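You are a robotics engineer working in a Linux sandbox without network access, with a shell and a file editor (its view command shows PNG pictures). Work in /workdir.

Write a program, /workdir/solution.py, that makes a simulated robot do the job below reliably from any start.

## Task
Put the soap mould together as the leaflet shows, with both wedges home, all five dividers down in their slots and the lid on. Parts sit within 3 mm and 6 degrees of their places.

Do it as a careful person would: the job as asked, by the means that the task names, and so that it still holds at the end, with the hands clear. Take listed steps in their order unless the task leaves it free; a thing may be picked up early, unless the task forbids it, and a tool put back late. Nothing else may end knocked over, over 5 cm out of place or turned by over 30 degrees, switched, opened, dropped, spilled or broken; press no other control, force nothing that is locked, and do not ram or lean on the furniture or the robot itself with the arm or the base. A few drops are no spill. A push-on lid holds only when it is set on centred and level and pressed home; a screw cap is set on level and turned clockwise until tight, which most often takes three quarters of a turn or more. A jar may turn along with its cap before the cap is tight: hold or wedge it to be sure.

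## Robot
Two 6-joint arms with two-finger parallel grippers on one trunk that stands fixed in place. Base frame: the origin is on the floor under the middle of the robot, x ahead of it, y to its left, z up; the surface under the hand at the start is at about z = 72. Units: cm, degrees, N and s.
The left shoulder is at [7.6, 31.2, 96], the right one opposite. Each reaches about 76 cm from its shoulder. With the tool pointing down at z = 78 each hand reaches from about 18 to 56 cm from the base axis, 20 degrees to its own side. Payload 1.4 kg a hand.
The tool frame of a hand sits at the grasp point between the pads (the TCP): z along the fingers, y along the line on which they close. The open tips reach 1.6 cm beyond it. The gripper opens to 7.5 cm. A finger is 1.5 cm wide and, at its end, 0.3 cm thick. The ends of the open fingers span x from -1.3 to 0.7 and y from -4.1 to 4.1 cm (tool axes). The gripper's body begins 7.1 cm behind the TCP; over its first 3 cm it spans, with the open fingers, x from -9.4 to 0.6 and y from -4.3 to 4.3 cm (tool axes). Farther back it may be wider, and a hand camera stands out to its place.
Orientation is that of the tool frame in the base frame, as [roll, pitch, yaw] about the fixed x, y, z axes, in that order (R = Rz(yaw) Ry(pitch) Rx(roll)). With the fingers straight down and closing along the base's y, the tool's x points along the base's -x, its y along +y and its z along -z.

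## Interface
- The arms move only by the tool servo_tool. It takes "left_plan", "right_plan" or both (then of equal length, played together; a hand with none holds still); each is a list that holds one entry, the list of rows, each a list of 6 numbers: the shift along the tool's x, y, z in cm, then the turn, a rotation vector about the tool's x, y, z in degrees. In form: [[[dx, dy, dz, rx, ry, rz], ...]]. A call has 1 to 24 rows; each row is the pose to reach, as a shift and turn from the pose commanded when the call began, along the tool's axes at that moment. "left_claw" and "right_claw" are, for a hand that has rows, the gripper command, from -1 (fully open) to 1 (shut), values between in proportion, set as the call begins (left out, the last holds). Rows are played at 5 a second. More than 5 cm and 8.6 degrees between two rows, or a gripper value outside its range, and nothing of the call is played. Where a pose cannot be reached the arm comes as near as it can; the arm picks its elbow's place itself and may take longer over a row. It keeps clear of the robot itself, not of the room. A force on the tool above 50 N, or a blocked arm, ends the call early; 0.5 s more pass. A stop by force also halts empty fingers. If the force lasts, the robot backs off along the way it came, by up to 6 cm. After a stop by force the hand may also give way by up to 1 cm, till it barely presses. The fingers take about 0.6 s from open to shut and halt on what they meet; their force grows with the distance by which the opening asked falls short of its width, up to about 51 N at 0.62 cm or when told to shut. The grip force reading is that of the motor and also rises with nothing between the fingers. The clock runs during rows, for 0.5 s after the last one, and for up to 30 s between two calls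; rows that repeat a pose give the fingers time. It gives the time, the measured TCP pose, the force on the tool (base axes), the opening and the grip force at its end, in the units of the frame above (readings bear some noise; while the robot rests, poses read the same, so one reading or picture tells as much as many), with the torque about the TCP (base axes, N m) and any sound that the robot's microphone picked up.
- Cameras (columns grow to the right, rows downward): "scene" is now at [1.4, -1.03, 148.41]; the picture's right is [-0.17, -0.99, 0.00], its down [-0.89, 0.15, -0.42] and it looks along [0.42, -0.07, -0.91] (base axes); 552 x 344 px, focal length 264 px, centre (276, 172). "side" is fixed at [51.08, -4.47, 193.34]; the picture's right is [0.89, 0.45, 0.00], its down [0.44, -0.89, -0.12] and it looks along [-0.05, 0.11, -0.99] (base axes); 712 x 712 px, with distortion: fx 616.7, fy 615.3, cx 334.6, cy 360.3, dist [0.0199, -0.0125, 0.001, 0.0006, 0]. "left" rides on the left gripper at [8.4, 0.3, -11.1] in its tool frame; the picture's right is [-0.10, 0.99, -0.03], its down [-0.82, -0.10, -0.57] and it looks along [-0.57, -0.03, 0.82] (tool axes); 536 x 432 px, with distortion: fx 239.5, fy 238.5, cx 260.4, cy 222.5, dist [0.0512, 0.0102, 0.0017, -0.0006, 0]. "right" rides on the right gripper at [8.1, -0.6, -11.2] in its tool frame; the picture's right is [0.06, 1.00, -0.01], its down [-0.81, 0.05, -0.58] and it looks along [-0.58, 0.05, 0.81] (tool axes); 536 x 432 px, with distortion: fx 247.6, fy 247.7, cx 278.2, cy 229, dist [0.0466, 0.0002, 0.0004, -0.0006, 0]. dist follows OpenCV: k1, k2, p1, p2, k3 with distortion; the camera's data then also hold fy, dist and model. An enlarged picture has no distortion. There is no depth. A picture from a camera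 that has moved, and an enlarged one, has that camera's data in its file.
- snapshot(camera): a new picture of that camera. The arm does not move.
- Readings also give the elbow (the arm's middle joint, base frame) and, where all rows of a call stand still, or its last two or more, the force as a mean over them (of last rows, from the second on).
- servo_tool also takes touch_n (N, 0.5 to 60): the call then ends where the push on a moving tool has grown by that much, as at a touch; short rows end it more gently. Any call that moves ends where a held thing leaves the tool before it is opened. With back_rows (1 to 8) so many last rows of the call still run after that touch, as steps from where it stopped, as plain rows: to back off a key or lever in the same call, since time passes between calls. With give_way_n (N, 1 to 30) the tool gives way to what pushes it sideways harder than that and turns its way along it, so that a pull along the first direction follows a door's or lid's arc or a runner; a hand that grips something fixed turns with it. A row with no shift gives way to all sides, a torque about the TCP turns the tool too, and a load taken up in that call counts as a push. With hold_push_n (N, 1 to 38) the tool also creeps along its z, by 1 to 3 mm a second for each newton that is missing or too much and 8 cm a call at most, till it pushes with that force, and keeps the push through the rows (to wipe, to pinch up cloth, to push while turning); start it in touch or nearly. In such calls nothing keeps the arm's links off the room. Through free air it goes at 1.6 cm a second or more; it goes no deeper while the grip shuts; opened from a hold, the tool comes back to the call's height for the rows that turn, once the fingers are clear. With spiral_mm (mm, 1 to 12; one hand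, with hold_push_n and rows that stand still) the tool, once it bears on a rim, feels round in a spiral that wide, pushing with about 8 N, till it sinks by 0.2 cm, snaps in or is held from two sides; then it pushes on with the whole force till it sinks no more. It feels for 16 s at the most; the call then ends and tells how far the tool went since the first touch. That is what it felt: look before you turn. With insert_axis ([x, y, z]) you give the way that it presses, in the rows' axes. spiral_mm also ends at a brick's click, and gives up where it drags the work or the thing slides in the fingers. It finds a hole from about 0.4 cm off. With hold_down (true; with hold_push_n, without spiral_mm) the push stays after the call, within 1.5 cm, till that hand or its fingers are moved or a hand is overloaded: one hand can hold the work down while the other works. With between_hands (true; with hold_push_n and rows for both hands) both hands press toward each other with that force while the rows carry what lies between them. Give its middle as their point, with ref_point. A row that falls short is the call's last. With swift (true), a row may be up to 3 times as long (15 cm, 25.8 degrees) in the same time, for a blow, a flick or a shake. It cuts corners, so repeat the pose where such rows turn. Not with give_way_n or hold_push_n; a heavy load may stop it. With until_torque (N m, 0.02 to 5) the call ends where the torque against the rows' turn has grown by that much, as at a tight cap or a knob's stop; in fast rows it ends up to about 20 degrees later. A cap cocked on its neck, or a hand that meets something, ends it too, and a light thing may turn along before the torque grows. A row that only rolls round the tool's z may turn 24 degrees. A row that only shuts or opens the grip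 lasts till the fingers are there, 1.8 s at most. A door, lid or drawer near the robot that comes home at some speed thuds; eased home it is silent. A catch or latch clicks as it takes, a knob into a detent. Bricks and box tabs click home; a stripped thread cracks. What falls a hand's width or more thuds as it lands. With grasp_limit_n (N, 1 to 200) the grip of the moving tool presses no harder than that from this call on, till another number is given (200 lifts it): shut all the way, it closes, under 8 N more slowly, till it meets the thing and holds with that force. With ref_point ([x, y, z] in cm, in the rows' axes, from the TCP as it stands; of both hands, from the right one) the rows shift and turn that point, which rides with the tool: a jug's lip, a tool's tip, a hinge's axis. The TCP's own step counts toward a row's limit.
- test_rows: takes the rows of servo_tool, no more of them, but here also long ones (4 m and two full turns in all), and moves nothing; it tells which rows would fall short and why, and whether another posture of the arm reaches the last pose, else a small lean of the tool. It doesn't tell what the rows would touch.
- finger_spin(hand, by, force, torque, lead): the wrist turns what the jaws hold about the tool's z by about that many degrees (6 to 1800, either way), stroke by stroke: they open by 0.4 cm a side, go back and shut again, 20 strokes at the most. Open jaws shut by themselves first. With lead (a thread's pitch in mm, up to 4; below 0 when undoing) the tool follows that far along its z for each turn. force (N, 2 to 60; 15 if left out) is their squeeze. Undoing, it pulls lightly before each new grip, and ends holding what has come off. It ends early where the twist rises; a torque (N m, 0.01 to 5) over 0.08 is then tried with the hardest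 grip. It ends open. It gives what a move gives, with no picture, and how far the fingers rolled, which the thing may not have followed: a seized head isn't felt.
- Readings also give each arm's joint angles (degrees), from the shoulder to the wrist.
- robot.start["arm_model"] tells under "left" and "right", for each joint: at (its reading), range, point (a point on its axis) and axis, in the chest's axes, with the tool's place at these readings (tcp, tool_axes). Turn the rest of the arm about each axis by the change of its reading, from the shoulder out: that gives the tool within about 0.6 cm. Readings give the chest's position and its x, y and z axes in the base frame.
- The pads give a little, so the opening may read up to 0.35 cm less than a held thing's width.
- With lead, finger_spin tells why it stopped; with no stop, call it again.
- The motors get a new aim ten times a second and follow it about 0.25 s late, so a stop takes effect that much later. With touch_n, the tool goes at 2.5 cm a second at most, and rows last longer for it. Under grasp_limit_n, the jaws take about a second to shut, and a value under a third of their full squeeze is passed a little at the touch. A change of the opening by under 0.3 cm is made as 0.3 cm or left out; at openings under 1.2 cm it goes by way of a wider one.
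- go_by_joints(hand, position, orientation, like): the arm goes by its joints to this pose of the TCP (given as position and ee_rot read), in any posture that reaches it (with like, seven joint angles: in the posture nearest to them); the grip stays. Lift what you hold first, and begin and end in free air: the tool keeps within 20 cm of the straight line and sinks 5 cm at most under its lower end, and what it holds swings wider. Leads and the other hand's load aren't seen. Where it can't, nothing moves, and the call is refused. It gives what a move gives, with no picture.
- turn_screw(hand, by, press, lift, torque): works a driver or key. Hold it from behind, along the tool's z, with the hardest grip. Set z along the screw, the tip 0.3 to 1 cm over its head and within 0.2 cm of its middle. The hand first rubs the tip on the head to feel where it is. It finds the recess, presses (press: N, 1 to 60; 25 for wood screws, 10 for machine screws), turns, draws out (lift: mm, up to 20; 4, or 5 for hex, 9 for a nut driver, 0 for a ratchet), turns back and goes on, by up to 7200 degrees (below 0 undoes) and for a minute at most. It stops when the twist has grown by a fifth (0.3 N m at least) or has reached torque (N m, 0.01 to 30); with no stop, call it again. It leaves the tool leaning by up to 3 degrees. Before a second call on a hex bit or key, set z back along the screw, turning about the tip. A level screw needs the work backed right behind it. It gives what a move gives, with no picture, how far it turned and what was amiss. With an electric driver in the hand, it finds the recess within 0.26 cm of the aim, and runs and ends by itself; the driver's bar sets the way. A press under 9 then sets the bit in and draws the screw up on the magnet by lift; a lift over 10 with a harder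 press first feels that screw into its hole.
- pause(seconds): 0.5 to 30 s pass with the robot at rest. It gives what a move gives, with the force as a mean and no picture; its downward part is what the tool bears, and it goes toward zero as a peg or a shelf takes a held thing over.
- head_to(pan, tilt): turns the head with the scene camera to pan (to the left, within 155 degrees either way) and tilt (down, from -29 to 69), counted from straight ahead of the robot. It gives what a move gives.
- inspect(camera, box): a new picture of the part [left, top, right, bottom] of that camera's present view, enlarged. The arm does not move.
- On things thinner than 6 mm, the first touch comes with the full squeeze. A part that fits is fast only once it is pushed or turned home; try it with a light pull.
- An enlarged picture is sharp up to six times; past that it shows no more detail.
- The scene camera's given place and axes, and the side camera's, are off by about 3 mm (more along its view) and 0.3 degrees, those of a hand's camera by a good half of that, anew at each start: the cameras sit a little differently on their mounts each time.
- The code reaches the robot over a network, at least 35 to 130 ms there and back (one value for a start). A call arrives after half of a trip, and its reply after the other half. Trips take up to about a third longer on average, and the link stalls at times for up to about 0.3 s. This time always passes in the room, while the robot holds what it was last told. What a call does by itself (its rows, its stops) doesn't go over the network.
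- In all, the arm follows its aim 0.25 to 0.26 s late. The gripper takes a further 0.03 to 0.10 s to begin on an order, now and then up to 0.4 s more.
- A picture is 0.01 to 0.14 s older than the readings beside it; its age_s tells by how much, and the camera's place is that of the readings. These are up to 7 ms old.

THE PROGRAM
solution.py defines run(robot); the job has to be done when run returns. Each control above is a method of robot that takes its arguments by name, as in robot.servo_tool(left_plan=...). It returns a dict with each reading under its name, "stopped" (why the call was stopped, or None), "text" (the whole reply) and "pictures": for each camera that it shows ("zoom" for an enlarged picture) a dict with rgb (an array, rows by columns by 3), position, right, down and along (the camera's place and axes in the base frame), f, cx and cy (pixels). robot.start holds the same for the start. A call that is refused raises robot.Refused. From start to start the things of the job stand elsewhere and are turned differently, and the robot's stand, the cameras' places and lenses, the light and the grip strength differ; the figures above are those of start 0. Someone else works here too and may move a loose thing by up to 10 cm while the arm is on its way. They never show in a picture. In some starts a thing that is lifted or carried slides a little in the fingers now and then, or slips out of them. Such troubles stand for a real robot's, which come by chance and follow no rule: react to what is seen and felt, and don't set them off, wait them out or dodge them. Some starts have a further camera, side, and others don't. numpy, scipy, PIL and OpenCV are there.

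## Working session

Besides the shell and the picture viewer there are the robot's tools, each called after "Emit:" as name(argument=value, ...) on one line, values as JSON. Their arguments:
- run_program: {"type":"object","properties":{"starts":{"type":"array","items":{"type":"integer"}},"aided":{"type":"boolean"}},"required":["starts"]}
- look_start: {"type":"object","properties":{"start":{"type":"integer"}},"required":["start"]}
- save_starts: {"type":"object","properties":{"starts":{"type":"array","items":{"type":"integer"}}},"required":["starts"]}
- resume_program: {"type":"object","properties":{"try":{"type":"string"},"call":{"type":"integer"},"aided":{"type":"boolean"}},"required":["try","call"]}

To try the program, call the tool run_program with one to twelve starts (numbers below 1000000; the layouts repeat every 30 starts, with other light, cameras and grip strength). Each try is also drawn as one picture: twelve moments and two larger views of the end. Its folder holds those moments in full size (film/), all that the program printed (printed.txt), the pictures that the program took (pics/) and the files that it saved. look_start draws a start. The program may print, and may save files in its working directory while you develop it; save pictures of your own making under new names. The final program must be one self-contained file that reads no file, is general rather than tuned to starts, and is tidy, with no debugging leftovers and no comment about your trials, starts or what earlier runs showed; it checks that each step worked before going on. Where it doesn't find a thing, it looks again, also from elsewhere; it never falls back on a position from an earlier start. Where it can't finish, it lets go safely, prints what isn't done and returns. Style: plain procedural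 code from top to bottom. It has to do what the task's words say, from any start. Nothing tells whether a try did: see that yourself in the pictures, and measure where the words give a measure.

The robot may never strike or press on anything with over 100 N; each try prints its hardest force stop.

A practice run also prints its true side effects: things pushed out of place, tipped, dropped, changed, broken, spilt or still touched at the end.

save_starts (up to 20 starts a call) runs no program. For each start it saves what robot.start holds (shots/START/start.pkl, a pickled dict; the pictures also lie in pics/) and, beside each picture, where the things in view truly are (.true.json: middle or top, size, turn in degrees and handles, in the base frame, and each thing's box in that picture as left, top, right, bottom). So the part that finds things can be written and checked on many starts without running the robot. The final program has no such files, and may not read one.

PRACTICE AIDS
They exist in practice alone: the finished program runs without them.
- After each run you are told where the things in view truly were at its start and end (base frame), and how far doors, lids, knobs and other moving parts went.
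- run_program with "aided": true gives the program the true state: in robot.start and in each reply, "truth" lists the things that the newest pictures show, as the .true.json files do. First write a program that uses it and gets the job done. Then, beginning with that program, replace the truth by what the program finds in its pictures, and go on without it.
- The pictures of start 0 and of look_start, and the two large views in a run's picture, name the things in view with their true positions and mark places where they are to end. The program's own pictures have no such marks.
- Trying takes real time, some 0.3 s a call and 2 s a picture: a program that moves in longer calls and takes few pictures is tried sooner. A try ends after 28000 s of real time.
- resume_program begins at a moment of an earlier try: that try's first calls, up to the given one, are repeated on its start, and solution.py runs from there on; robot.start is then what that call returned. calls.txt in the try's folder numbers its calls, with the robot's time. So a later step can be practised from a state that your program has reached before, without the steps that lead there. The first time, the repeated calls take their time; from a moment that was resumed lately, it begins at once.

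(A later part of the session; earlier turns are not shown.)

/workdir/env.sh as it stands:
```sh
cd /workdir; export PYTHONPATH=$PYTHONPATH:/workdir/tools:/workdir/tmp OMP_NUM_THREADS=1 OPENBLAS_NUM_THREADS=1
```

View /workdir/tmp/a.png

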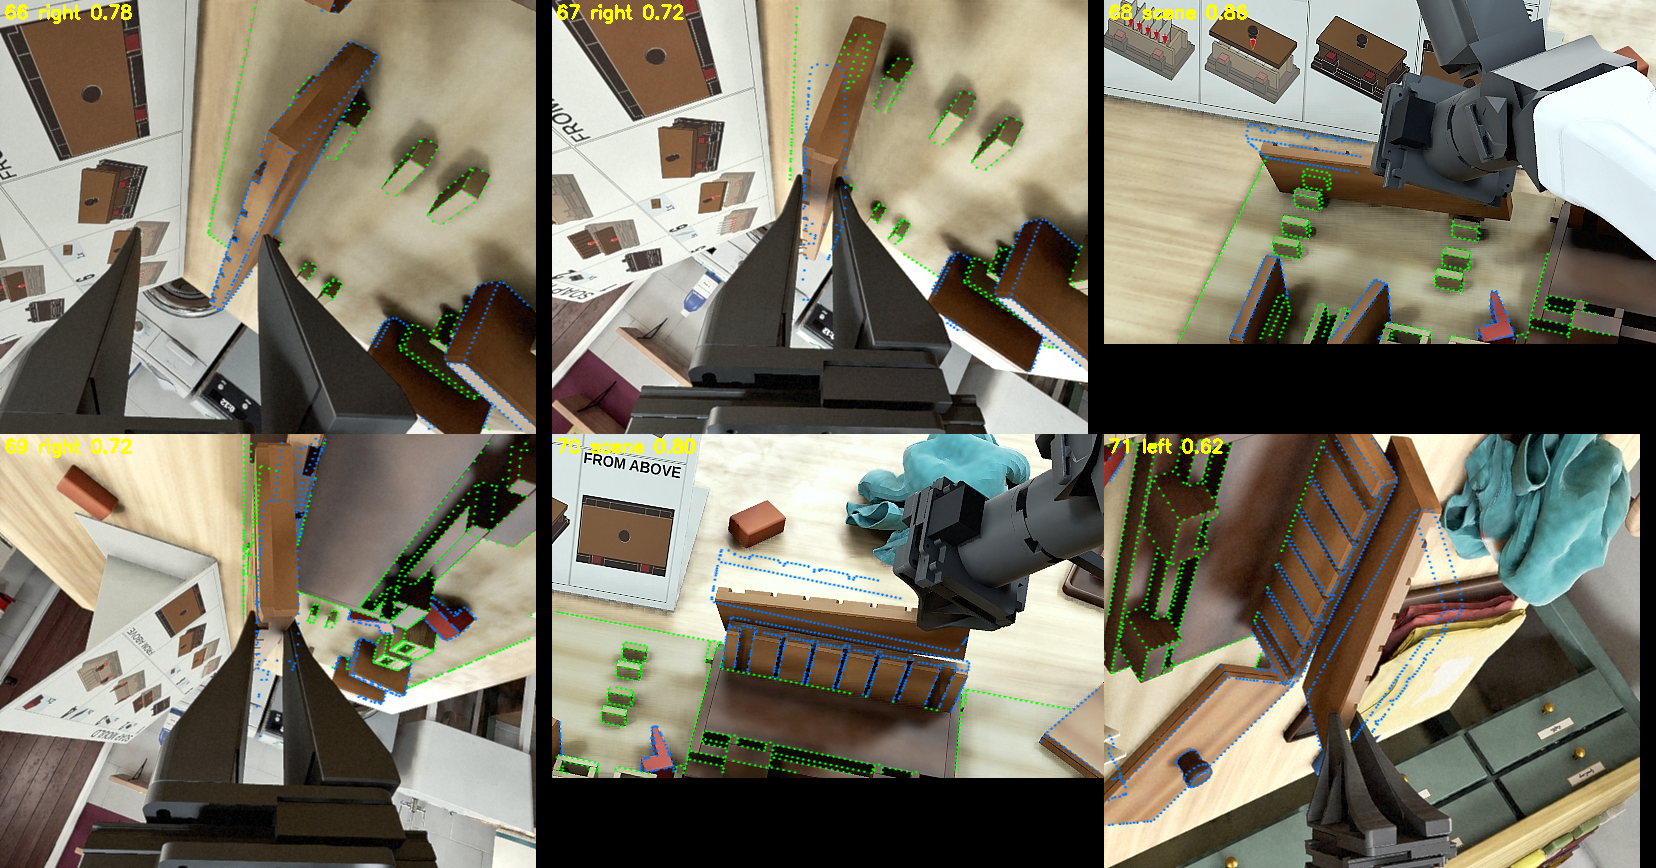

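```bash
. /workdir/env.sh; cat src/p9a_planning.py
```

```text
# ---------------------------------------------------------------- places and grasps

PLATES = "end board", "divider"
SYMMETRIES = {"side": [0 * X, Y], "end board": [0 * X, X, Y, Z], "divider": [0 * X, X, Y, Z], "wedge": [0 * X], "lid": [0 * X, Z]}
# Little more than the top edge of a plate shows, but a plate that is down between the sides can only be in its slots.
MISFIT_LIMITS = {"side": (0.33, 0.24, 4), "end board": (0.55, 0.24, 15), "divider": (0.55, 0.24, 15), "wedge": (0.33, 0.22, 5.5),
                 "lid": (0.24, 0.24, 3)}
# The leeway for a part that only needs a push from above.
STARTED = 0.2, 1.6, 2


def station(kind, frame, way, in_mould=False, rest=None):
    """Somewhere to put a part.

    way lists its shifts along its own y and upward: high above, at the rim, and further in.
    rest is the pose into which it tips when it is let go, if it does.
    """
    return Record(kind=kind, pose=frame, rest=frame if rest is None else rest, way=np.array(way) * job.scale[1:],
                  in_mould=in_mould, next_grasp=None, tries=0, presses=0, part=None)


def make_places():
    """The places in the mould, in the leaflet's order."""
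    into_groove = [(0.6, 4.1), (0, 1.55), (-0.08, 0)]
    into_slots = [(0, 6.2), (0, 5.4), (0, 4.1), (0, 2.1), (0, 0)]
    into_pocket = [(-0.7, 7.2), (-0.2, 3.5), (-0.2, 2.1), (0, 0)]
    rows = [("side", (0, y, 4.6), yaw, into_groove) for y, yaw in ((4.56, 180), (-4.535, 0))]
    rows += [("end board", (x, 0.012, 5.19), 90, into_slots) for x in span(8.847)]
    rows += [("wedge", (x, -6.52, 3.71), 0, into_pocket) for x in span(6.288)]
    rows += [("divider", (2.794 * i, 0.012, 5.24), 90, into_slots) for i in range(-2, 3)]
    rows += [("lid", (0, 0.012, 6.97), 0, [(0, 2.3), (0, 1.2), (0, 0)])]
    return [station(kind, pose(job.scale * centre, yaw * Z), way, True) for kind, centre, yaw, way in rows]


def seats(place):
    """The poses that fill a place; those of a plate follow the slots of the two sides as they have come to lie."""
    frame = place.pose
    sides = sorted((part.pose[:2, 3] for part in job.parts if part.kind == "side" and part.place), key=lambda middle: middle[1])
    if place.kind in PLATES and len(sides) == 2:
        near, far = np.clip(np.array(sides)[:, 0], -0.1, 0.1)
        frame = twist([(near + far) / 2, 0, 0, 0, 0, np.degrees((near - far) / 8.3)], frame[:3, 3]) @ frame
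    return frame @ pose(turn=180 * np.array(SYMMETRIES[place.kind]))


def nearest_seat(part, place):
    return min(seats(place), key=lambda frame: displacement(part.kind, part.pose, frame))


def misfit(part, place):
    """How far the part's top is beside its seat, how far the part stands proud of it, and by how much it is turned."""
    rim, frame = job.shapes[part.kind].rim, nearest_seat(part, place)
    there = moved(frame, rim)
    off = moved(part.pose, rim) - there
    top = there[:, 2] > there[:, 2].max() - 0.5
    return norm(off[top, :2].mean(0)), max(abs(off[:, 2].mean()), off[:, 2].max() - 0.15), norm(difference(part.pose, frame)[3:])


def is_seated(part, place, leeway=0):
    return part.kind == place.kind and np.less(misfit(part, place), np.add(MISFIT_LIMITS[part.kind], leeway)).all()


def pinches(kind):
    """Where a part can be pinched: point, closing axis, width, cost, and the rough way of the fingers, if it matters."""
    if kind == "lid":
        return ([((0, 0, z), turned(Z, yaw)[:3, 0], 2.7, 3 * (z - 2.3), -Z) for yaw in range(0, 180, 15) for z in (2.3, 2.8, 3.3)]
                + [((x, 4.2 * s, 0.68), Z, 1.365, 4, -s * Y) for x in (-4, 0, 4) for s in (-1, 1)])
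    if kind == "wedge":
        rows = ([((0, y, z), X, 2.28, 3 * (z - 1.55)) for y in (-0.5, 0, 0.5) for z in (1.55, 1.75, 1.95)]
                + [((x, 0, z), Y, 2.56, 3 * (z - 1.55) + abs(x)) for x in (-0.5, 0, 0.5) for z in (1.55, 1.75, 1.95)]
                + [((x, 0.9, 0), Z, 4.52, 3) for x in span(0.4)] + [((x, -0.9, 1.55), Z, 1.43, 5) for x in span(0.4)]
                + [((x, 0.81, -0.1), Y, 0.94, 3) for x in span(0.4)] + [((0, 0.8, z), X, 2.28, 1) for z in (-1, 0.3)])
        return [(*row, 0 * Z) for row in rows]
    length, width, half, spots = {"side": (10.63, 1.344, 3.083, (-7, -4.2, -1.4, 1.4, 4.2, 7)),
                                  "end board": (4.29, 1.152, 2.52, (-1.5, 0, 1.5)), "divider": (4.3, 0.28, 2.52, (-1.5, 0, 1.5))}[kind]
    rows = []
    for s in (-1, 1):
        rows.append(((s * (length - 2), 0, 0), Y, width, length / 2, -s * X))
        for x in spots:
            cost = 1.2 * abs(x) / max(spots)
            rows += [((x, 0, s * (half - depth)), Y, width, cost + 3 * (2.5 - depth), -s * Z) for depth in (2.5, 1.9, 1.3)]
            rows += [((x + np.sign(x), s * (0.6 - width / 2 + short), 0), Z, 2 * half, cost + 3 + 3 * short, -s * Y)
                     for short in (-1, 0.15, 0.45)]
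    return rows


def grasp_set(kind):
    """Tool poses in the part's frame, with their widths and costs."""
    tools, widths, costs = [], [], []
    shape = job.shapes[kind]
    low, high = shape.rim.min(0) - 0.1, shape.rim.max(0) + 0.1
    for point, axis, width, cost, inward in pinches(kind):
        width *= norm(axis * job.scale)
        onto_axis = turned(unit(np.cross(Y, axis)), np.degrees(np.arccos(np.clip(axis[1], -1, 1))))
        around = pose(job.scale * point) @ onto_axis @ turned(Y, np.arange(0, 360, 7.5))
        around = np.concatenate([around, around @ turned(Z, 180)]) @ pose(-Z)
        around = around[around[:, :3, 2] @ inward >= 0.3 * norm(inward)]
        points = moved(around, hand_points(width + 0.6)[::2])
        hits = ((points > low) & (points < high)).all(-1)
        hits[hits] = inside(shape.planes, points[hits], 0.1)
        around = around[~hits.any(1)]
        tools.extend(around)
        widths += [width] * len(around)
        costs += [cost] * len(around)
    return Record(kind=kind, tools=np.array(tools), widths=np.array(widths), costs=np.array(costs))


def straddle(tools, widths, angle):
    """Grasps of a side with the hand leaning across it by this angle, and the openings that this takes."""
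    half, level = 3.083 * job.scale[2], tools[..., 2, 3] + tools[..., 2, 2]
    bite = half + 0.6 - np.abs(level)
    pivots = np.multiply.outer(np.sign(level) * (half - bite / 2), Z)
    lean = np.radians(abs(angle))
    return pose(pivots, angle * X) @ pose(-pivots) @ tools, (widths + bite * np.sin(lean)) / np.cos(lean)


def tipped(frame, angle):
    """An upright side, tipped about its foot."""
    return twist([0, 0, 0, *frame[:3, 0] * angle], frame[:3, 3] - 3.083 * job.scale[2] * Z) @ frame


# ---------------------------------------------------------------- planning

REGRASP_COST, TIPPING_COST, HANDOVER_COST = 12, 14, 30


def room_around(part):
    """The heights of all but this part, and the squared distance to it in cells from the points of a grid."""
    heights = height_map(scenery(part))
    layers = (cv2.distanceTransform(np.uint8(heights < z), cv2.DIST_L2, 3) for z in np.arange(-1.25, 12, CELL))
    level = np.array([np.uint8(np.minimum(layer, 9) ** 2 + 0.5) for layer in layers])
    squares = level.copy()
    for k in range(1, 9):
        np.minimum(squares[k:], level[:-k] + k * k, out=squares[k:])
    nearby = ndimage.maximum_filter(np.where(heights < TALL_THINGS, heights, 0), 23)
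    return Record(heights=heights, squares=squares, nearby=nearby)


def clearance(room, points):
    level = np.clip((points[..., 2] + 1.3) / CELL, 0, len(room.squares) - 1).astype(int)
    return CELL * np.sqrt(room.squares[(level, *cells(points))], dtype=float)


def lift_out(kind, frames, room):
    """How far a part has to rise from these poses to be above what stands near."""
    return np.maximum(1.2 - headroom(room.nearby, moved(frames, job.shapes[kind].rim[:120])), 4)


def thinned(points, spacing):
    """Indices of points that cover all of them within their spacing; the last ones come first."""
    kept, free = [], np.ones(len(points), bool)
    while free.any():
        kept.append(np.flatnonzero(free)[-1])
        free &= norm(points - points[kept[-1]], axis=1) > spacing
    return kept


def grasp_costs(grasps, frames, room):
    """For each pose, hand and grasp: the cost, and the room beside the fingers."""
    upward = np.einsum("pi,gij->pgj", frames[:, 2, :3], grasps.tools[:, :3, :3])
    at, by = np.nonzero((upward[..., 2] < -0.25) & (np.abs(upward[..., 1]) < 0.93) & (grasps.widths < OPEN - 0.5))
    tools = frames[at] @ grasps.tools[by]
    shut, apart = hand_points(0), hand_points(1) - hand_points(0)
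    from_tip = norm(shut - 1.6 * Z, axis=1)
    chosen = thinned(shut + apart, 0.45 + 0.13 * from_tip)
    gap = np.full(len(tools), 9.0)
    for point, spread, distance in zip(shut[chosen], apart[chosen], from_tip[chosen]):
        local = point + spread * (grasps.widths[by, None] + 0.5)
        gap = np.minimum(gap, clearance(room, np.einsum("nij,nj->ni", tools[:, :3, :3], local) + tools[:, :3, 3]) - 0.04 * distance)
    at, by, tools, gap = (values[gap > 0.05] for values in (at, by, tools, gap))
    cost = grasps.costs[by] + 5 * np.exp(-gap / 0.25) + 2 * (1 + tools[:, 2, 2])
    camera_height = tools[:, 2, :3] @ (8.4, 0, -11.1)
    cost += np.maximum(4.5 - camera_height, 0) * (1.2 if grasps.kind == "lid" else 0.5)
    above = raised(tools, lift_out(grasps.kind, frames, room)[at, None] + 0.5)
    costs, gaps = np.full((2, len(frames), 2, len(grasps.tools)), np.inf)
    for hand, arm in enumerate(job.arms.values()):
        setbacks = sum(4 * (np.abs(tools - tool) < (0.2, 0.2, 0.2, 1.5)).all((1, 2)) for tool in arm.setbacks)
        costs[at, hand, by] = cost + setbacks + np.maximum(effort(arm, tools), effort(arm, above))
        gaps[at, hand, by] = gap
    return costs, gaps


def leaning_costs(grasps, frames, room, angles, free):
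    """Like grasp_costs, but the hand may lean across a side that it can't reach otherwise; also gives that lean.

    Up to the free angle the side can tip along with the hand.
    """
    options = []
    for angle in angles if grasps.kind == "side" else [0]:
        tools, widths = straddle(grasps.tools, grasps.widths, angle)
        widths[(grasps.widths > 2) & (angle != 0)] = OPEN
        costs, gaps = grasp_costs(Record(kind=grasps.kind, tools=tools, widths=widths, costs=grasps.costs), frames, room)
        options.append([costs + (angle != 0) + abs(angle) / 5 + 0.8 * max(abs(angle) - free, 0), gaps, np.full(gaps.shape, angle)])
    options = np.array(options)
    return np.take_along_axis(options, options[:, :1].argmin(0)[None], 0)[0]


def rest_stations(kind, room, steady=True):
    """Where a part can be put down to be taken anew. A wedge that stands on its tongue isn't steady."""
    area = ((21, 24, 27, 30), (-1, 1.5, 4)) if kind == "lid" else ((-9, -3, 3, 9), (-13, -17))
    spots = grid(*area, [0], np.arange(0, 360, 20))
    lying = rests(kind)[int(kind == "divider" or (kind == "wedge" and steady)):]
    frames = (pose(spots[:, :3], spots[:, 3:] * Z)[:, None] @ lying).reshape(-1, 4, 4)
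    frames = job.rng.permutation(frames[room.nearby[cells(moved(frames, job.shapes[kind].rim[:120]))].max(1) < 0.2])
    onto_board = [(0, 1.8), (0, 0.6), (0, 0.15)]
    stations = [station(kind, frame, onto_board) for frame in frames[:250 if kind == "wedge" else 100]]
    if kind == "wedge":
        leaning = twist([0, 0, 0, 48, 0, 0], job.scale * (0, 1.25, -2.26))
        stations += [station(kind, s.pose @ leaning, onto_board, rest=s.pose) for s in stations if s.pose[2, 1] < -0.9]
        holders = job.scale * np.add(WEDGE_HOLDERS, (0, -0.81, 2.26))
        stations += [station(kind, pose(middle), [(-0.1, 4.3), (-0.1, 3.4), (-0.1, 2.1), (0, 0.2)])
                     for middle in holders if clearance(room, middle + 1.8 * Z) > 0.5]
    if kind == "divider":
        racks = job.scale * np.add(DIVIDER_RACKS, 2.6 * Z)
        stations += [station(kind, pose(middle, 90 * Z) @ pose(turn=180 * axis), [(0, 3.3), (0, 2.45), (0, 1.2), (0, 0.2)])
                     for middle in racks if clearance(room, middle + grid([0], range(-4, 5), [0.5])).min() > 0.5
                     for axis in SYMMETRIES[kind]]
    return stations


def handover(grasps, picking, onward, room):
    """The best station in the air for passing the part to the other hand, and its cost for each hand and grasp.

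    picking and onward are, for each hand and grasp, the costs of getting there and of going on from there.
    """
    rng, count = job.rng, 1500
    middles = moved(inv(mould_frame(job.model)), rng.uniform((32, -14, 0), (52, 14, 0), (count, 3)))
    middles[:, 2] = rng.uniform(11, 22, count)
    frames = pose(middles, Rotation.random(count, rng).as_rotvec(degrees=True))
    heights = ndimage.maximum_filter(room.heights, 31)
    frames = frames[headroom(heights, moved(frames, job.shapes[grasps.kind].rim[:60])) > 3]
    chosen, holding, hands = [], [], []
    bulk = np.vstack([hand_points(OPEN)[::25], *(piece - 7 * Z for piece in job.palm.pieces[1::2])])
    for hand, arm in enumerate(job.arms.values()):
        by = np.concatenate([np.argsort(cost + rng.uniform(0, 12, len(cost)))[:24] for cost in (picking[hand], onward[hand], grasps.costs)])
        tools = frames[:, None] @ grasps.tools[by]
        outward = arm.side * (mould_frame(job.model) @ tools)[..., 1, 2]
        cost = np.maximum(effort(arm, tools), effort(arm, tools @ pose(-7 * Z))) + 8 * np.maximum(outward + 0.4, 0) + tools[..., 2, 3] / 8
        reached = cost < np.inf
        reached[reached] = headroom(heights, moved(tools[reached], bulk)) > 3
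        holding.append(np.where(reached, cost + grasps.costs[by], np.inf))
        hands.append(np.array([moved(grasps.tools[i], hand_points(grasps.widths[i] + 1.5)) for i in by]))
        chosen.append(by)
    gap = np.array([KDTree(points).query(hands[1][:, ::4], distance_upper_bound=6)[0].min(1) for points in hands[0]])
    both = np.array([(cost[:, None] + holding[1]).min(0, initial=np.inf) for cost in holding[0].T])
    pair = HANDOVER_COST + both + np.where(gap > 1, 12 * np.exp(-gap / 1.2), np.inf)
    pairs, chosen = np.array([pair, pair.T]), np.array(chosen)
    to_go = np.take_along_axis(onward, chosen, 1)
    for _ in range(2):
        passing = pairs + to_go[::-1, None]
        to_go = np.minimum(to_go, passing.min(2))
    total = passing + np.take_along_axis(picking, chosen, 1)[..., None]
    hand, give, take = np.unravel_index(total.argmin(), total.shape)
    costs = np.full(picking.shape, np.inf)
    costs[hand, chosen[hand, give]] = passing[hand, give, take]
    meeting = station(grasps.kind, frames[np.argmin(holding[hand][:, give] + holding[1 - hand][:, take])], [(0, 0)])
    meeting.next_grasp, meeting.next_width = (values[chosen[1 - hand, take]] for values in (grasps.tools, grasps.widths))
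    return meeting, costs


def plan(part, place):
    """The next move on the part's cheapest way to a place or, with no place, down onto the board; None if there is no way.

    A part that is held keeps its grasp for that move.
    """
    kind, room, grasps, arms = part.kind, room_around(part), job.grasps[part.kind], list(job.arms.values())
    holds = [arm.held is part for arm in arms]
    for arm in itertools.compress(arms, holds):
        grasps = Record(kind=kind, tools=np.array([*grasps.tools, inv(arm.hold)]),
                        widths=np.append(grasps.widths, arm.opening), costs=np.append(grasps.costs, 0))
    picking, gaps, pick_leans = leaning_costs(grasps, part.pose[None], room, range(-42, 43, 6), 14)[:, 0]
    if any(holds):
        picking[:] = np.inf
        picking[holds, -1] = 0
    stations, (costs, _, leans) = [], np.zeros((3, 0) + picking.shape)
    if place:
        stations = [station(kind, frame, place.way / job.scale[1:], True) for frame in seats(place)]
        costs, _, leans = leaning_costs(grasps, seats(place), room, range(-42, 43, 6) if place is job.places[0] else [0], 42)
    onward = costs.min(0, initial=np.inf)
    if (picking + onward).min() > REGRASP_COST + 6:
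        spare = rest_stations(kind, room, place is not None)
        via = putting = grasp_costs(grasps, np.reshape([s.pose for s in spare], (-1, 4, 4)), room)[0]
        taking, tips = putting.copy(), [s.rest is not s.pose for s in spare]
        if any(tips):
            taking[tips] = TIPPING_COST + grasp_costs(grasps, np.array([s.rest for s in spare])[tips], room)[0]
        for _ in range(3 if place else 0):
            via = putting + REGRASP_COST + (taking + onward).min((1, 2), keepdims=True)
            onward = np.minimum(onward, via.min(0, initial=np.inf))
        stations, costs = stations + spare, np.concatenate([costs, via])
    if place and kind != "wedge" and picking.min() < np.inf and (picking + onward).min() > HANDOVER_COST + 20:
        meeting, passing = handover(grasps, picking, onward, room)
        stations, costs = stations + [meeting], np.concatenate([costs, [passing]])
    total = picking + costs
    if total.min(initial=np.inf) == np.inf:
        return None
    to, hand, by = np.unravel_index(total.argmin(), total.shape)
    return Record(part=part, arm=arms[hand], grasp=grasps.tools[by], width=grasps.widths[by], slack=0.5 + min(gaps[hand, by] * 1.2, 0.9),
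                  lift=lift_out(kind, part.pose, room), pick_lean=pick_leans[hand, by], put_lean=leans[to, hand, by] if to < len(leans) else 0,
                  station=stations[to], cost=total.min() + 5 * part.misses)
```

```bash
. /workdir/env.sh; cat src/p6_parts.py src/p3_kinematics.py src/p4_calibration.py; for r in runs/02[1-7]_*; do grep -v "  locate" $r/dbg.txt | awk -v r=$r '/picked True/{n++; if(prev~/track .* False/) print r, $1, prev} {prev=$0}' | cut -c1-90; done; grep -h "PICK side" runs/02[1-7]_*/dbg.txt | sed -E 's/.*lean ([-0-9.]+) .*/\1/' | sort -n | uniq -c
```

```text
# ---------------------------------------------------------------- finding parts

COUNTS = {"side": 2, "lid": 1, "end board": 2, "wedge": 2, "divider": 5}
# The middle and the radius of the area of the board that is searched first.
STORES = {"side": (-26.6, 1.4, 5), "lid": (27, 6, 13), "end board": (-29, -12, 8), "wedge": (-10, -11, 20), "divider": (25, -13, 15)}
# Log odds of pale wood, dark, brown wood, white and red, from log R/G, log G/B and log G against the board's.
COLOUR_SLOPES = np.array([(0, 0, 0), (50, -68, -3), (83, -4, 9), (0, -49, 0.5), (115, -35, 10)])
COLOUR_LEVELS = np.array([0, -7.5, -5, -4, -11])
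BROWN, WHITE, RED = 2, 3, 4
LEAST_QUALITY = {"side": 0.48, "lid": 0.55, "end board": 0.52, "divider": 0.55, "wedge": 0.58}
# The thin white top of a divider looks wider than it is.
FUZZ = {"divider": 0.85}
COLOURS = {"side": BROWN, "lid": BROWN, "end board": BROWN, "divider": WHITE, "wedge": RED}


def usual_colour(view, name, points, otherwise):
    """The median colour at the points, from this view or from the camera's last one that showed them."""
    points = points[in_sight(view, points, scenery())]
    if len(points) > 30:
        job.colours[view.camera, name] = np.median(lookup(view.image, project(view, points)[:, None]), axis=(0, 1))
    return job.colours.get((view.camera, name), otherwise)


def tint(view, kind):
    """For each pixel, how likely it has the colour of this kind of part. Red is what is clearly redder than the wooden parts."""
    if COLOURS[kind] not in view.tints:
        skin = job.shapes["board"].skin
        skin = skin[(np.abs(skin[:, 2]) < 0.01) & ((skin[:, 0] < 14) | (skin[:, 1] < -10))]
        board = usual_colour(view, "board", skin, np.median(view.image[::8, ::8], axis=(0, 1)))
        slopes = COLOUR_SLOPES @ [(1, -1, 0), (0, 1, -1), (0, 1, 0)]
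        levels = COLOUR_LEVELS - slopes @ board
        wooden = [moved(part.pose, job.shapes[part.kind].skin[:100]) for part in job.parts if COLOURS[part.kind] == BROWN]
        wood = usual_colour(view, "wood", np.reshape(wooden, (-1, 3)), board)
        levels[RED] -= np.clip((slopes[RED] - slopes[BROWN]) @ (wood - board), -3, 7)
        odds = np.tensordot(np.float32(slopes), view.image, (1, 2)) + np.float32(levels)[:, None, None]
        odds = np.exp(odds - odds.max(0))
        view.tints = {COLOURS[kind]: odds[COLOURS[kind]] / odds.sum(0)}
    return view.tints[COLOURS[kind]]


def rests(kind):
    """The poses in which a part can lie on a level top, with its origin above the top's."""
    corners = np.vstack(job.shapes[kind].pieces)
    turns = {"lid": [(0, 0, 0)],
             "side": [(0, 0, 0), (90, 0, 0), (-90, 0, 0)],
             "wedge": [(0, 0, 0), (0, 90, 0), (0, -90, 0), (-90, 0, 0), (57, 0, 0), (180, 0, 0)]}
    frames = pose(turn=turns.get(kind, [(0, 0, 0), (90, 0, 0)]))
    frames[:, 2, 3] = -moved(frames, corners)[..., 2].min(1)
    return frames


def nearness(view, bodies):
    """For each pixel, one over the depth at which it meets the bodies."""
    result = np.zeros(view.size[::-1], np.float32)
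    for shape, frame in bodies:
        for corners, planes in zip(shape.pieces, shape.planes @ inv(frame) @ view.pose):
            corners, planes = moved(frame, corners), np.unique(planes, axis=0)
            pixels = np.clip(project(view, corners), 0, view.size).astype(int)
            (left, top), (right, bottom) = pixels.min(0), pixels.max(0)
            if planes[:, 3].max() > 1.5 and left < right and top < bottom:
                a, b, c = np.float32(-planes[:, :3] / planes[:, 3:]).T[..., None, None]
                y, x = np.ogrid[top:bottom, left:right]
                near = a * np.float32((x - view.centre[0]) / view.f) + (b * np.float32((y - view.centre[1]) / view.f) + c)
                front, back = near[planes[:, 3] > 0].min(0), near[planes[:, 3] < 0].max(0)
                result[top:bottom, left:right] = np.maximum(result[top:bottom, left:right], front * (front > back))
    return result


def clues(view, kind, *left_out):
    """What known things don't explain: the part's colour, and the distance to edges of each of twelve directions."""
    known = scenery(*left_out)
    hand = cv2.dilate(nearness(view, [(shape, view.pose @ frame) for shape, frame in view.robot]), np.ones((9, 9)))
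    shapes = [id(job.shapes[other]) for other in COLOURS if COLOURS[other] == COLOURS[kind]]
    alike = nearness(view, [(shape, frame) for shape, frame in known if id(shape) in shapes])
    near = np.maximum(nearness(view, known), hand)
    dx, dy = cv2.Sobel(view.image, -1, 1, 0), cv2.Sobel(view.image, -1, 0, 1)
    edges = cv2.Canny((500 * dx).astype(np.int16), (500 * dy).astype(np.int16), 90, 180, L2gradient=True)
    points, runs = outline(view, known, [], None)
    dashes = project(view, np.stack([points - 0.3 * runs, points + 0.3 * runs], 1))
    cv2.polylines(edges, np.rint(dashes).astype(np.int32), False, 0, 2)
    angle = np.degrees(np.arctan2(-2 * (dx * dy).sum(2), (dy * dy - dx * dx).sum(2))) / 2
    distance = []
    for middle in np.arange(7.5, 180, 15):
        far = np.ones_like(edges)
        far[edges > 0] = np.abs((angle[edges > 0] - middle + 90) % 180 - 90) > 16
        distance.append(cv2.distanceTransform(far, cv2.DIST_L2, 3).clip(0, 250).astype(np.uint8))
    return Record(view=view, colour=np.minimum(tint(view, kind), np.where(alike > 0.99 * near, np.float32(0.3), 1)), near=near,
                  distance=np.array(distance), scale=view.f / norm(view.target - view.pose[:3, 3]))


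def rough_match(clue, shape, frames, blur):
    """For each pose, sums and counts of: colour on the faces, a fall of colour across the contour, edges on edges."""
    view, n = clue.view, 72
    lens = np.array([(view.f, 0, view.centre[0], 0), (0, view.f, view.centre[1], 0), (0, 0, 1, 0)]) @ inv(view.pose)
    matrix = (lens @ frames).astype(np.float32).transpose(1, 0, 2)
    x, y, depth = matrix[..., :3] @ np.float32(np.vstack([shape.rim[:n], shape.skin[:24]])).T + matrix[..., 3:]
    x, y = x / np.maximum(depth, 1), y / np.maximum(depth, 1)
    near, colour, fall_x, fall_y = cv2.remap(clue.maps, x, y, cv2.INTER_NEAREST, borderValue=9).transpose(2, 0, 1)
    clear = (near * (depth - 0.4) < 1) & (depth > 1)
    x, y, flanks = x[:, :n], y[:, :n], shape.flanks[:n].transpose(1, 0, 2)
    dx, dy, dz = matrix[..., :3] @ np.float32(np.cross(*flanks)).T
    angle = np.arctan2(dy - y * dz, dx - x * dz)
    eye = np.einsum("nij,ni->nj", frames[:, :3, :3], view.pose[:3, 3] - frames[:, :3, 3])
    a, b = (np.float32(eye @ flank.T > (flank * shape.rim[:n]).sum(1)) for flank in flanks)
    contour = (a - b) * clear[:, :n]
    edge = np.abs(contour) + a * b * clear[:, :n] * (flanks.prod(0).sum(1) < 0.85)
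    distance = clue.distance[(angle * (12 / np.pi) + 12).astype(int) % 12,
                             y.clip(0, view.size[1] - 1).astype(int), x.clip(0, view.size[0] - 1).astype(int)]
    terms = (colour[:, n:] * clear[:, n:], contour * (fall_y[:, :n] * np.cos(angle) - fall_x[:, :n] * np.sin(angle)),
             edge * np.maximum(1 - distance / np.float32(1.5 + 1.5 * blur * clue.scale), 0), clear[:, n:], np.abs(contour), edge)
    return np.array([term.sum(1) for term in terms])


def likely_poses(kind, evidence, centre, radius, upright):
    """Random poses, mostly of rest, that lie where all views show the part's colour."""
    count, rng, lying, shape = 80000, job.rng, rests(kind), job.shapes[kind]
    reach = radius + norm(shape.rim, axis=1).max()
    low, high = np.maximum((-52, -32, -1), centre - reach), np.minimum((52, 26, 11), centre + reach)
    spots = low + 0.5 * np.moveaxis(np.indices(np.maximum(2 * (high - low), 1).astype(int)), 0, -1)
    votes, seen = 0, 0
    for clue in evidence:
        flat = spots.reshape(len(spots), -1, 3)
        maps = np.dstack([clue.near, cv2.dilate(clue.colour, np.ones((5, 5)))])
        near, colour = cv2.remap(maps, np.float32(project(clue.view, flat)), None, cv2.INTER_NEAREST, borderValue=9).transpose(2, 0, 1)
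        clear = np.abs(near * ((flat - clue.view.pose[:3, 3]) @ clue.view.pose[:3, 2] - 0.4)) < 1
        votes, seen = votes + colour * clear, seen + clear
    volume = ((votes + 0.1) / (seen + 0.5)).reshape(spots.shape[:3]) * (height_map([])[cells(spots)] < 0)
    weight = (volume ** 3 * (norm((spots - centre)[..., :2], axis=-1) < radius)).ravel() + 1e-9
    middles = spots.reshape(-1, 3)[rng.choice(len(weight), count, p=weight / weight.sum())] + rng.normal(0, 0.3, (count, 3))
    frames = turned(Z, rng.uniform(0, 360, count)) @ lying[rng.integers(0, 1 if upright else len(lying), count)]
    frames[:, :2, 3] = middles[:, :2]
    if not upright:
        frames[1::3, 2, 3] = middles[1::3, 2]
        frames[::3] = pose(middles[::3], Rotation.random(len(middles[::3]), rng).as_rotvec(degrees=True))
    probes = (frames[:, :3] @ np.append(0.95 * point, 1) for point in shape.skin[:20])
    inner = sum(ndimage.map_coordinates(volume, 2 * (probe - low).T, order=0) for probe in probes)
    return frames[np.argsort(-inner - rng.uniform(0, 0.4 * inner.max(), count))[:8000]]


def in_plane(steps, normal):
    """What remains of the steps for a thing that can only slide and turn in a plane."""
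    along = np.outer(normal, normal)
    return np.concatenate([steps[..., :3] - steps[..., :3] @ along, steps[..., 3:] @ along], -1)


def rough_search(shape, evidence, frames, confined, normal=Z):
    """A few distinct poses that fit the views, bred from the given ones; they may be confined to their plane."""
    radius = norm(shape.rim, axis=1).mean()
    for blur, keep, rounds in ((0.5, 120, 5), (0.25, 40, 6), (0.1, 10, 7)):
        showing = [in_frame(clue.view, project(clue.view, frames[:, :3, 3])).mean() for clue in evidence]
        active = [clue for clue, share in zip(evidence, showing) if share >= 0.1 * max(showing)]
        for clue in active:
            soft = cv2.GaussianBlur(clue.colour, (0, 0), blur * clue.scale) * np.float32(-2.5 * blur * clue.scale)
            clue.maps = np.dstack([clue.near, clue.colour, *np.gradient(soft)[::-1]])
        trials = frames[:, None]
        for done in range(rounds + 1):
            sums = sum(rough_match(clue, shape, trials.reshape(-1, 4, 4), blur) for clue in active)
            score = ([0.5, 1, 1] @ (sums[:3] / (sums[3:] + 15))).reshape(trials.shape[:2])
            frames = trials[np.arange(len(trials)), score.argmax(1)][np.argsort(-score.max(1))]
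            if not done:
                frames = distinct(frames, shape, keep, 2 * blur)
            steps = job.rng.normal(size=(len(frames), 8 + 400 // keep, 6)) * np.repeat([blur, np.degrees(blur / radius)], 3)
            flat = np.s_[:, ::1 if confined else 2]
            steps[flat] = in_plane(steps[flat], normal)
            steps[:, 0] = 0
            trials = twist(steps, frames[:, None, :3, 3]) @ frames[:, None]
    return distinct(frames, shape, 3, 0.5)


def distinct(frames, shape, count, apart):
    """The first so many poses that differ from each other."""
    marks = moved(frames[:20 * count], shape.rim[:8])
    kept, free = [], np.ones(len(marks), bool)
    while free.any() and len(kept) < count:
        kept.append(free.argmax())
        free &= norm(marks - marks[kept[-1]], axis=-1).max(1) > apart
    return frames[kept]


def overlap(part, others, depth=0.12):
    """The share of the part that lies inside other bodies."""
    shape = job.shapes[part.kind]
    points = moved(part.pose, shape.skin[:150] - depth * shape.facing[:150])
    return np.any([inside(other.planes, moved(inv(frame), points)) for other, frame in others], 0).mean()


def refit(part, views, shift, turn, start=None):
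    """The part as the views show it, starting from its pose or from start, with a quality from about 0 to 1."""
    others = scenery(part)
    part = Record(kind=part.kind, pose=part.pose if start is None else start)
    views = [view for view in views if in_frame(view, project(view, moved(part.pose, job.shapes[part.kind].rim[:20]))).any()]
    fit = align(views, [body(part)], others, part.pose[:3, 3], shift, turn, fuzz=FUZZ.get(part.kind, 0.5))
    fit.kind, fit.pose = part.kind, fit.motion @ part.pose
    skin = moved(fit.pose, job.shapes[part.kind].skin[:120])
    colours = [np.zeros(1)]
    for view in views:
        shown = in_sight(view, skin, others + [body(fit)])
        colours.append(lookup(tint(view, part.kind), project(view, skin)[:, None])[shown, 0])
    fit.colour = np.concatenate(colours).mean()
    fit.quality = fit.share * min(1, 0.3 + fit.colour * 1.4) - overlap(fit, others) - (skin[:, 2] < -1.4).mean()
    return fit


def is_borne(part):
    """Whether the part rests on something, and not where the leaflet and other things stand."""
    rim = moved(part.pose, job.shapes[part.kind].rim)
    below = height_map(scenery())[cells(rim)]
    near = below < TALL_THINGS
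    return near.mean() > 0.7 and (on_base(part) or (rim[:, 2] - below)[near].min() < 1.5)


def on_base(part):
    return (np.abs(moved(part.pose, job.shapes[part.kind].rim)[:, :2]) < (12, 9)).all(1).any()


def hunt(kind, views, centre, radius, guesses=()):
    """Look for one more part of this kind within radius of centre; adds it to job.parts."""
    around = centre + grid(span(radius / 2), span(radius / 2), [0])
    evidence = [clues(view, kind) for view in views if in_frame(view, project(view, around)).any()]
    if not evidence:
        return None
    fits = [refit(Record(kind=kind, pose=frame), views, 0.1, 1) for frame in guesses]
    for upright in (True, False):
        frames = likely_poses(kind, evidence, centre, radius, upright)
        frames = rough_search(job.shapes[kind], evidence, frames, upright and kind != "lid")
        fits += [refit(Record(kind=kind, pose=frame), views, 0.15, 2) for frame in frames]
        best = max(fits, key=lambda fit: fit.quality)
        for angle in {"side": [180], "wedge": [90, 180, 270]}.get(kind, []):
            fits.append(refit(Record(kind=kind, pose=best.pose @ turned(Z, angle)), views, 0.15, 2))
        best = max(fits, key=lambda fit: fit.quality)
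        if best.quality > LEAST_QUALITY[kind] + 0.17:
            break
    if best.quality < LEAST_QUALITY[kind] + 0.04 + 8 / (1 + best.count) or not is_borne(best):
        return None
    job.parts.append(Record(kind=kind, pose=best.pose, quality=best.quality, place=None, misses=0, touched=False))
    return job.parts[-1]


# ---------------------------------------------------------------- arm kinematics

UPPER_ARM, FOREARM, WRIST = 26.4, 25.23, 7.4
TOOL_FROM_WRIST = np.array([4.4, 0, 16.63])
# Azimuth, shoulder, bend of the elbow, and the wrist's pitch, yaw and roll.
JOINT_LOW = np.array([-70, -60, 12, -88, -88, -118])
JOINT_HIGH = np.array([70, 116, 150, 88, 88, 118])
# Plans keep within these limits; a move may stretch the elbow a little further.
STRETCHED = JOINT_LOW - (0, 0, 4, 0, 0, 0)


def link_frames(arm, joints):
    """Upper arm, forearm, wrist and tool in the robot's frame."""
    q = np.moveaxis(joints, -1, 0)
    upper = pose(arm.shoulder) @ turned(Z, q[0]) @ pose(2 * X) @ turned(Y, q[1])
    fore = upper @ pose(UPPER_ARM * Z) @ turned(Y, q[2])
    wrist = fore @ pose(FOREARM * Z) @ turned(Y, q[3] + 13.76)
    tool = wrist @ pose(WRIST * Z) @ turned(X, -q[4]) @ turned(Z, q[5]) @ pose(TOOL_FROM_WRIST)
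    return upper, fore, wrist, tool


def forward(arm, joints):
    return link_frames(arm, joints)[-1]


def inverse(arm, tool, least_bend=0):
    """Joint angles for tool poses in the robot's frame; out of reach the elbow has its least bend."""
    z = tool[..., :3, 2]
    wrist = tool[..., :3, 3] - tool[..., :3, :3] @ TOOL_FROM_WRIST - arm.shoulder
    ahead = unit(wrist * [1, 1, 0])
    across = np.cross(Z, ahead)
    yaw = (z * across).sum(-1)
    link = unit(z - yaw[..., None] * across)
    end = wrist - WRIST * link
    out, up = (end * ahead).sum(-1) - 2, end[..., 2]
    cosine = (out ** 2 + up ** 2 - UPPER_ARM ** 2 - FOREARM ** 2) / (2 * UPPER_ARM * FOREARM)
    bend = np.arccos(np.clip(cosine, -1, np.cos(np.radians(least_bend))))
    shoulder = np.arctan2(out, up) - np.arctan2(FOREARM * np.sin(bend), UPPER_ARM + FOREARM * np.cos(bend))
    pitch = np.arctan2(-link[..., 2], (link * ahead).sum(-1)) + np.radians(90 - 13.76) - shoulder - bend
    unrolled = np.cross(across, link)
    x = tool[..., :3, 0]
    roll = np.arctan2((np.cross(unrolled, x) * z).sum(-1), (unrolled * x).sum(-1))
    azimuth = np.arctan2(wrist[..., 1], wrist[..., 0])
    return np.degrees(np.stack([azimuth, shoulder, bend, pitch, np.arcsin(np.clip(yaw, -1, 1)), roll], -1))


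# ---------------------------------------------------------------- calibration
# job.model holds: the mould frame's place and yaw in the robot's frame, an error of the shapes'
# scale, the scene camera's error, and for each arm its joint offsets, joint gains and camera error.

ARM_SPREAD = [3.0] * 6 + [0.018] * 6 + [0.08] * 3 + [0.17] * 3
MODEL_SPREAD = np.array([1e3] * 4 + [0.03] + [0.3, 0.3, 0.6, 0.3, 0.3, 0.3] + 2 * ARM_SPREAD)
USUAL_JOINTS = np.array([0, 40, 65, 40, 0, 0])


def mould_frame(model):
    return pose(model[..., :3], model[..., 3:4] * Z)


def move_mould_frame(motion):
    frame = mould_frame(job.model) @ motion
    job.model[:4] = *frame[:3, 3], np.degrees(np.arctan2(frame[1, 0], frame[0, 0]))


def joint_errors(arm, joints, model):
    terms = model[..., arm.terms]
    return terms[..., :6] + terms[..., 6:12] * (joints - USUAL_JOINTS)


def tool_at(arm, joints, model=None):
    """Where the tool truly is when the joints read like this."""
    model = job.model if model is None else model
    return inv(mould_frame(model)) @ forward(arm, joints + joint_errors(arm, joints, model))


def joints_for(arm, tool):
    """What the joints read when the tool truly is here."""
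    true = inverse(arm, mould_frame(job.model) @ tool, 1 + (STRETCHED + joint_errors(arm, STRETCHED, job.model))[2])
    return true - joint_errors(arm, true, job.model)


def camera_at(camera, reading, model):
    if camera == "scene":
        return inv(mould_frame(model)) @ reading @ pose(model[..., 5:8], model[..., 8:11])
    arm = job.arms[camera]
    error = model[..., arm.terms][..., 12:]
    return tool_at(arm, reading, model) @ arm.mount @ pose(error[..., :3], error[..., 3:])


def calibrate():
    """Fit job.model to all camera poses that were measured on the board."""
    for _ in range(3):
        models = job.model + np.vstack([0 * job.model, 1e-4 * np.eye(len(job.model))])[:, None]
        errors = []
        for fix in job.fixes:
            measured = pose(fix.pose[:3, 3] * models[..., 4:5]) @ fix.pose
            ahead = pose(fix.depth * Z)
            error = difference(camera_at(fix.camera, fix.reading, models) @ ahead, measured @ ahead)[:, 0]
            error /= [0.06 + 0.003 * fix.depth] * 3 + [0.25] * 3
            errors.append(error / (1 + (error[0] ** 2).sum() / 25) ** 0.25)
        errors = np.hstack(errors + [models[:, 0] / MODEL_SPREAD])
        job.model = job.model - np.linalg.lstsq((errors[1:] - errors[0]).T / 1e-4, errors[0], rcond=None)[0]


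def rescale(views, taller):
    """Give the shapes the scale that calibration found, and stretch them upward."""
    factor = 1 + job.model[4]
    job.model[4] = 0
    scale = factor * np.array([1, 1, 1 + taller])
    job.scale = job.scale * scale
    for shape in job.shapes.values():
        stretch(shape, scale)
    for item in job.fixes + job.parts + views:
        item.pose = pose(item.pose[:3, 3] * (factor - 1)) @ item.pose


def tool_now(arm):
    """arm.trim is what the hand's last picture showed beyond the calibration."""
    return arm.trim @ tool_at(arm, arm.joints)


def within_reach(arm, tools):
    """As near to these poses as the tool can come."""
    return arm.trim @ tool_at(arm, np.clip(joints_for(arm, inv(arm.trim) @ tools), STRETCHED, JOINT_HIGH))


runs/021_start107 [697 [697 p326 t829 c123 w1181]  track lid False 0.8 [-0.  0.  0.  0.  0
runs/027_start156 [163 [163 p68 t269 c79 w477]  track side False 0.79 [-0.  0.  0. -0.  0.
     51 0.0
      4 6.0
     15 12.0
      3 18.0
      9 24.0
      8 30.0
      9 36.0
      3 42.0grep: runs/025_start123/dbg.txt: No such file or directory
grep: runs/025_start126/dbg.txt: No such file or directory
grep: runs/025_start132/dbg.txt: No such file or directory
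grep: runs/025_start136/dbg.txt: No such file or directory
grep: runs/025_start139/dbg.txt: No such file or directory
grep: runs/025_start140/dbg.txt: No such file or directory
```

```bash
. /workdir/env.sh; for r in runs/01[6-9]_* runs/02[0-47]_*; do [ -f $r/dbg.txt ] && grep "PICK side\|picked" $r/dbg.txt | awk -v r=${r#runs/} '/PICK side/{l=$0; sub(/.*lean /,"",l); split(l,a," "); lean=a[1]; on=1; next} on{ if(lean>=18) s=s" "lean":"$(NF-1); on=0} END{if(s) print r,s}'; done; sed -n 1,60p src/p5_vision.py; grep -n "ease_out\|grip(arm, 0" bak/src_025/p9b*; ls bak
```

```text
016_start34  30.0:True 18.0:False 24.0:True
016_start47  24.0:True
017_start41  30.0:True
017_start43  24.0:False 24.0:True
017_start44  30.0:True 24.0:True
017_start45  42.0:False 36.0:False 30.0:False 24.0:True
017_start48  18.0:True 30.0:True
018_start34  24.0:True
018_start44  30.0:True
019_start34  24.0:True
019_start41  24.0:True
019_start44  30.0:True 18.0:True
019_start45  30.0:True
019_start47  24.0:True 42.0:False
020_start73  18.0:False 24.0:False 24.0:True
020_start77  24.0:True
020_start78  18.0:True 30.0:True
021_start103  18.0:False 24.0:True
021_start107  24.0:True
021_start23  24.0:True
022_start108  18.0:True 30.0:True
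022_start57  24.0:True 30.0:True
024_start66  36.0:False 36.0:False 36.0:True
027_start156  36.0:True
027_start161  24.0:True
027_start186  18.0:True 36.0:False 36.0:False 24.0:False 30.0:False 42.0:False 42.0:False 36.0:False 36.0:False 30.0:False 42.0:False
027_start87  24.0:True 30.0:True
# ---------------------------------------------------------------- pictures and edges

def given_pose(picture):
    axes = np.column_stack([picture["right"], picture["down"], picture["along"]])
    return pose(picture["position"], Rotation.from_matrix(axes).as_rotvec(degrees=True))


def project(view, points):
    local = (points - view.pose[:3, 3]) @ view.pose[:3, :3]
    return local[..., :2] / np.maximum(local[..., 2:], 1e-3) * view.f + view.centre


def in_frame(view, pixels, border=4):
    return ((pixels > border) & (pixels < view.size - 1 - border)).all(-1)


def lookup(image, pixels):
    """Interpolated values at an (n, m, 2) array of pixels."""
    chunks = np.array_split(pixels.astype(np.float32), 1 + len(pixels) // 30000)
    return np.concatenate([cv2.remap(image, c, None, cv2.INTER_LINEAR, borderMode=cv2.BORDER_REPLICATE) for c in chunks])


def camera_now(camera):
    if camera == "scene":
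        return job.head_trim @ camera_at(camera, job.head, job.model)
    arm = job.arms[camera]
    return arm.trim @ camera_at(camera, arm.joints, job.model)


def photograph(camera, target=None, radius=None):
    """An undistorted view that is filled by a ball around target; None if that is out of sight."""
    lens = job.robot.start["pictures"][camera]
    size = np.array(lens["rgb"].shape[1::-1])
    view = Record(camera=camera, target=target, pose=camera_now(camera), size=size,
                  f=lens["f"], centre=np.array([lens["cx"], lens["cy"]]))
    middle = half = size / 2
    if target is not None:
        middle = project(view, target)
        if not in_frame(view, middle):
            return None
        depth = (target - view.pose[:3, 3]) @ view.pose[:3, 2]
        half = size / 2 * np.clip(2 * view.f * radius / depth / size[1], 1 / 6, 1)
        middle = np.clip(middle, half, size - half)
    picture = job.robot.inspect(camera=camera, box=[*map(float, middle - half), *map(float, middle + half)])["pictures"]["zoom"]
    view.f, view.centre = picture["f"], np.array([picture["cx"], picture["cy"]]) - 0.5
    view.size = np.array(picture["rgb"].shape[1::-1])
    view.image = np.log(cv2.GaussianBlur(picture["rgb"].astype(np.float32), (0, 0), 0.8) + 20)
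    if camera == "scene":
        view.reading = job.head = given_pose(picture)
    else:
        arm = job.arms[camera]
        view.reading = arm.joints = inverse(arm, given_pose(picture) @ inv(arm.given_mount))
    view.pose = camera_now(camera)
    view.robot = [(shape, inv(view.pose) @ frame) for shape, frame in robot_bodies()]
    view.tints = {}
    return view


def robot_bodies():
    bodies = []
192:def ease_out(arm):
231:            grip(arm, 0, 4 if move.pick_lean else 10)
233:            ease_out(arm)
234:        grip(arm, 0, 14 if by_thin_edges else 200)
final_025.py
src_015
src_016
src_017b
src_020b
src_025
```

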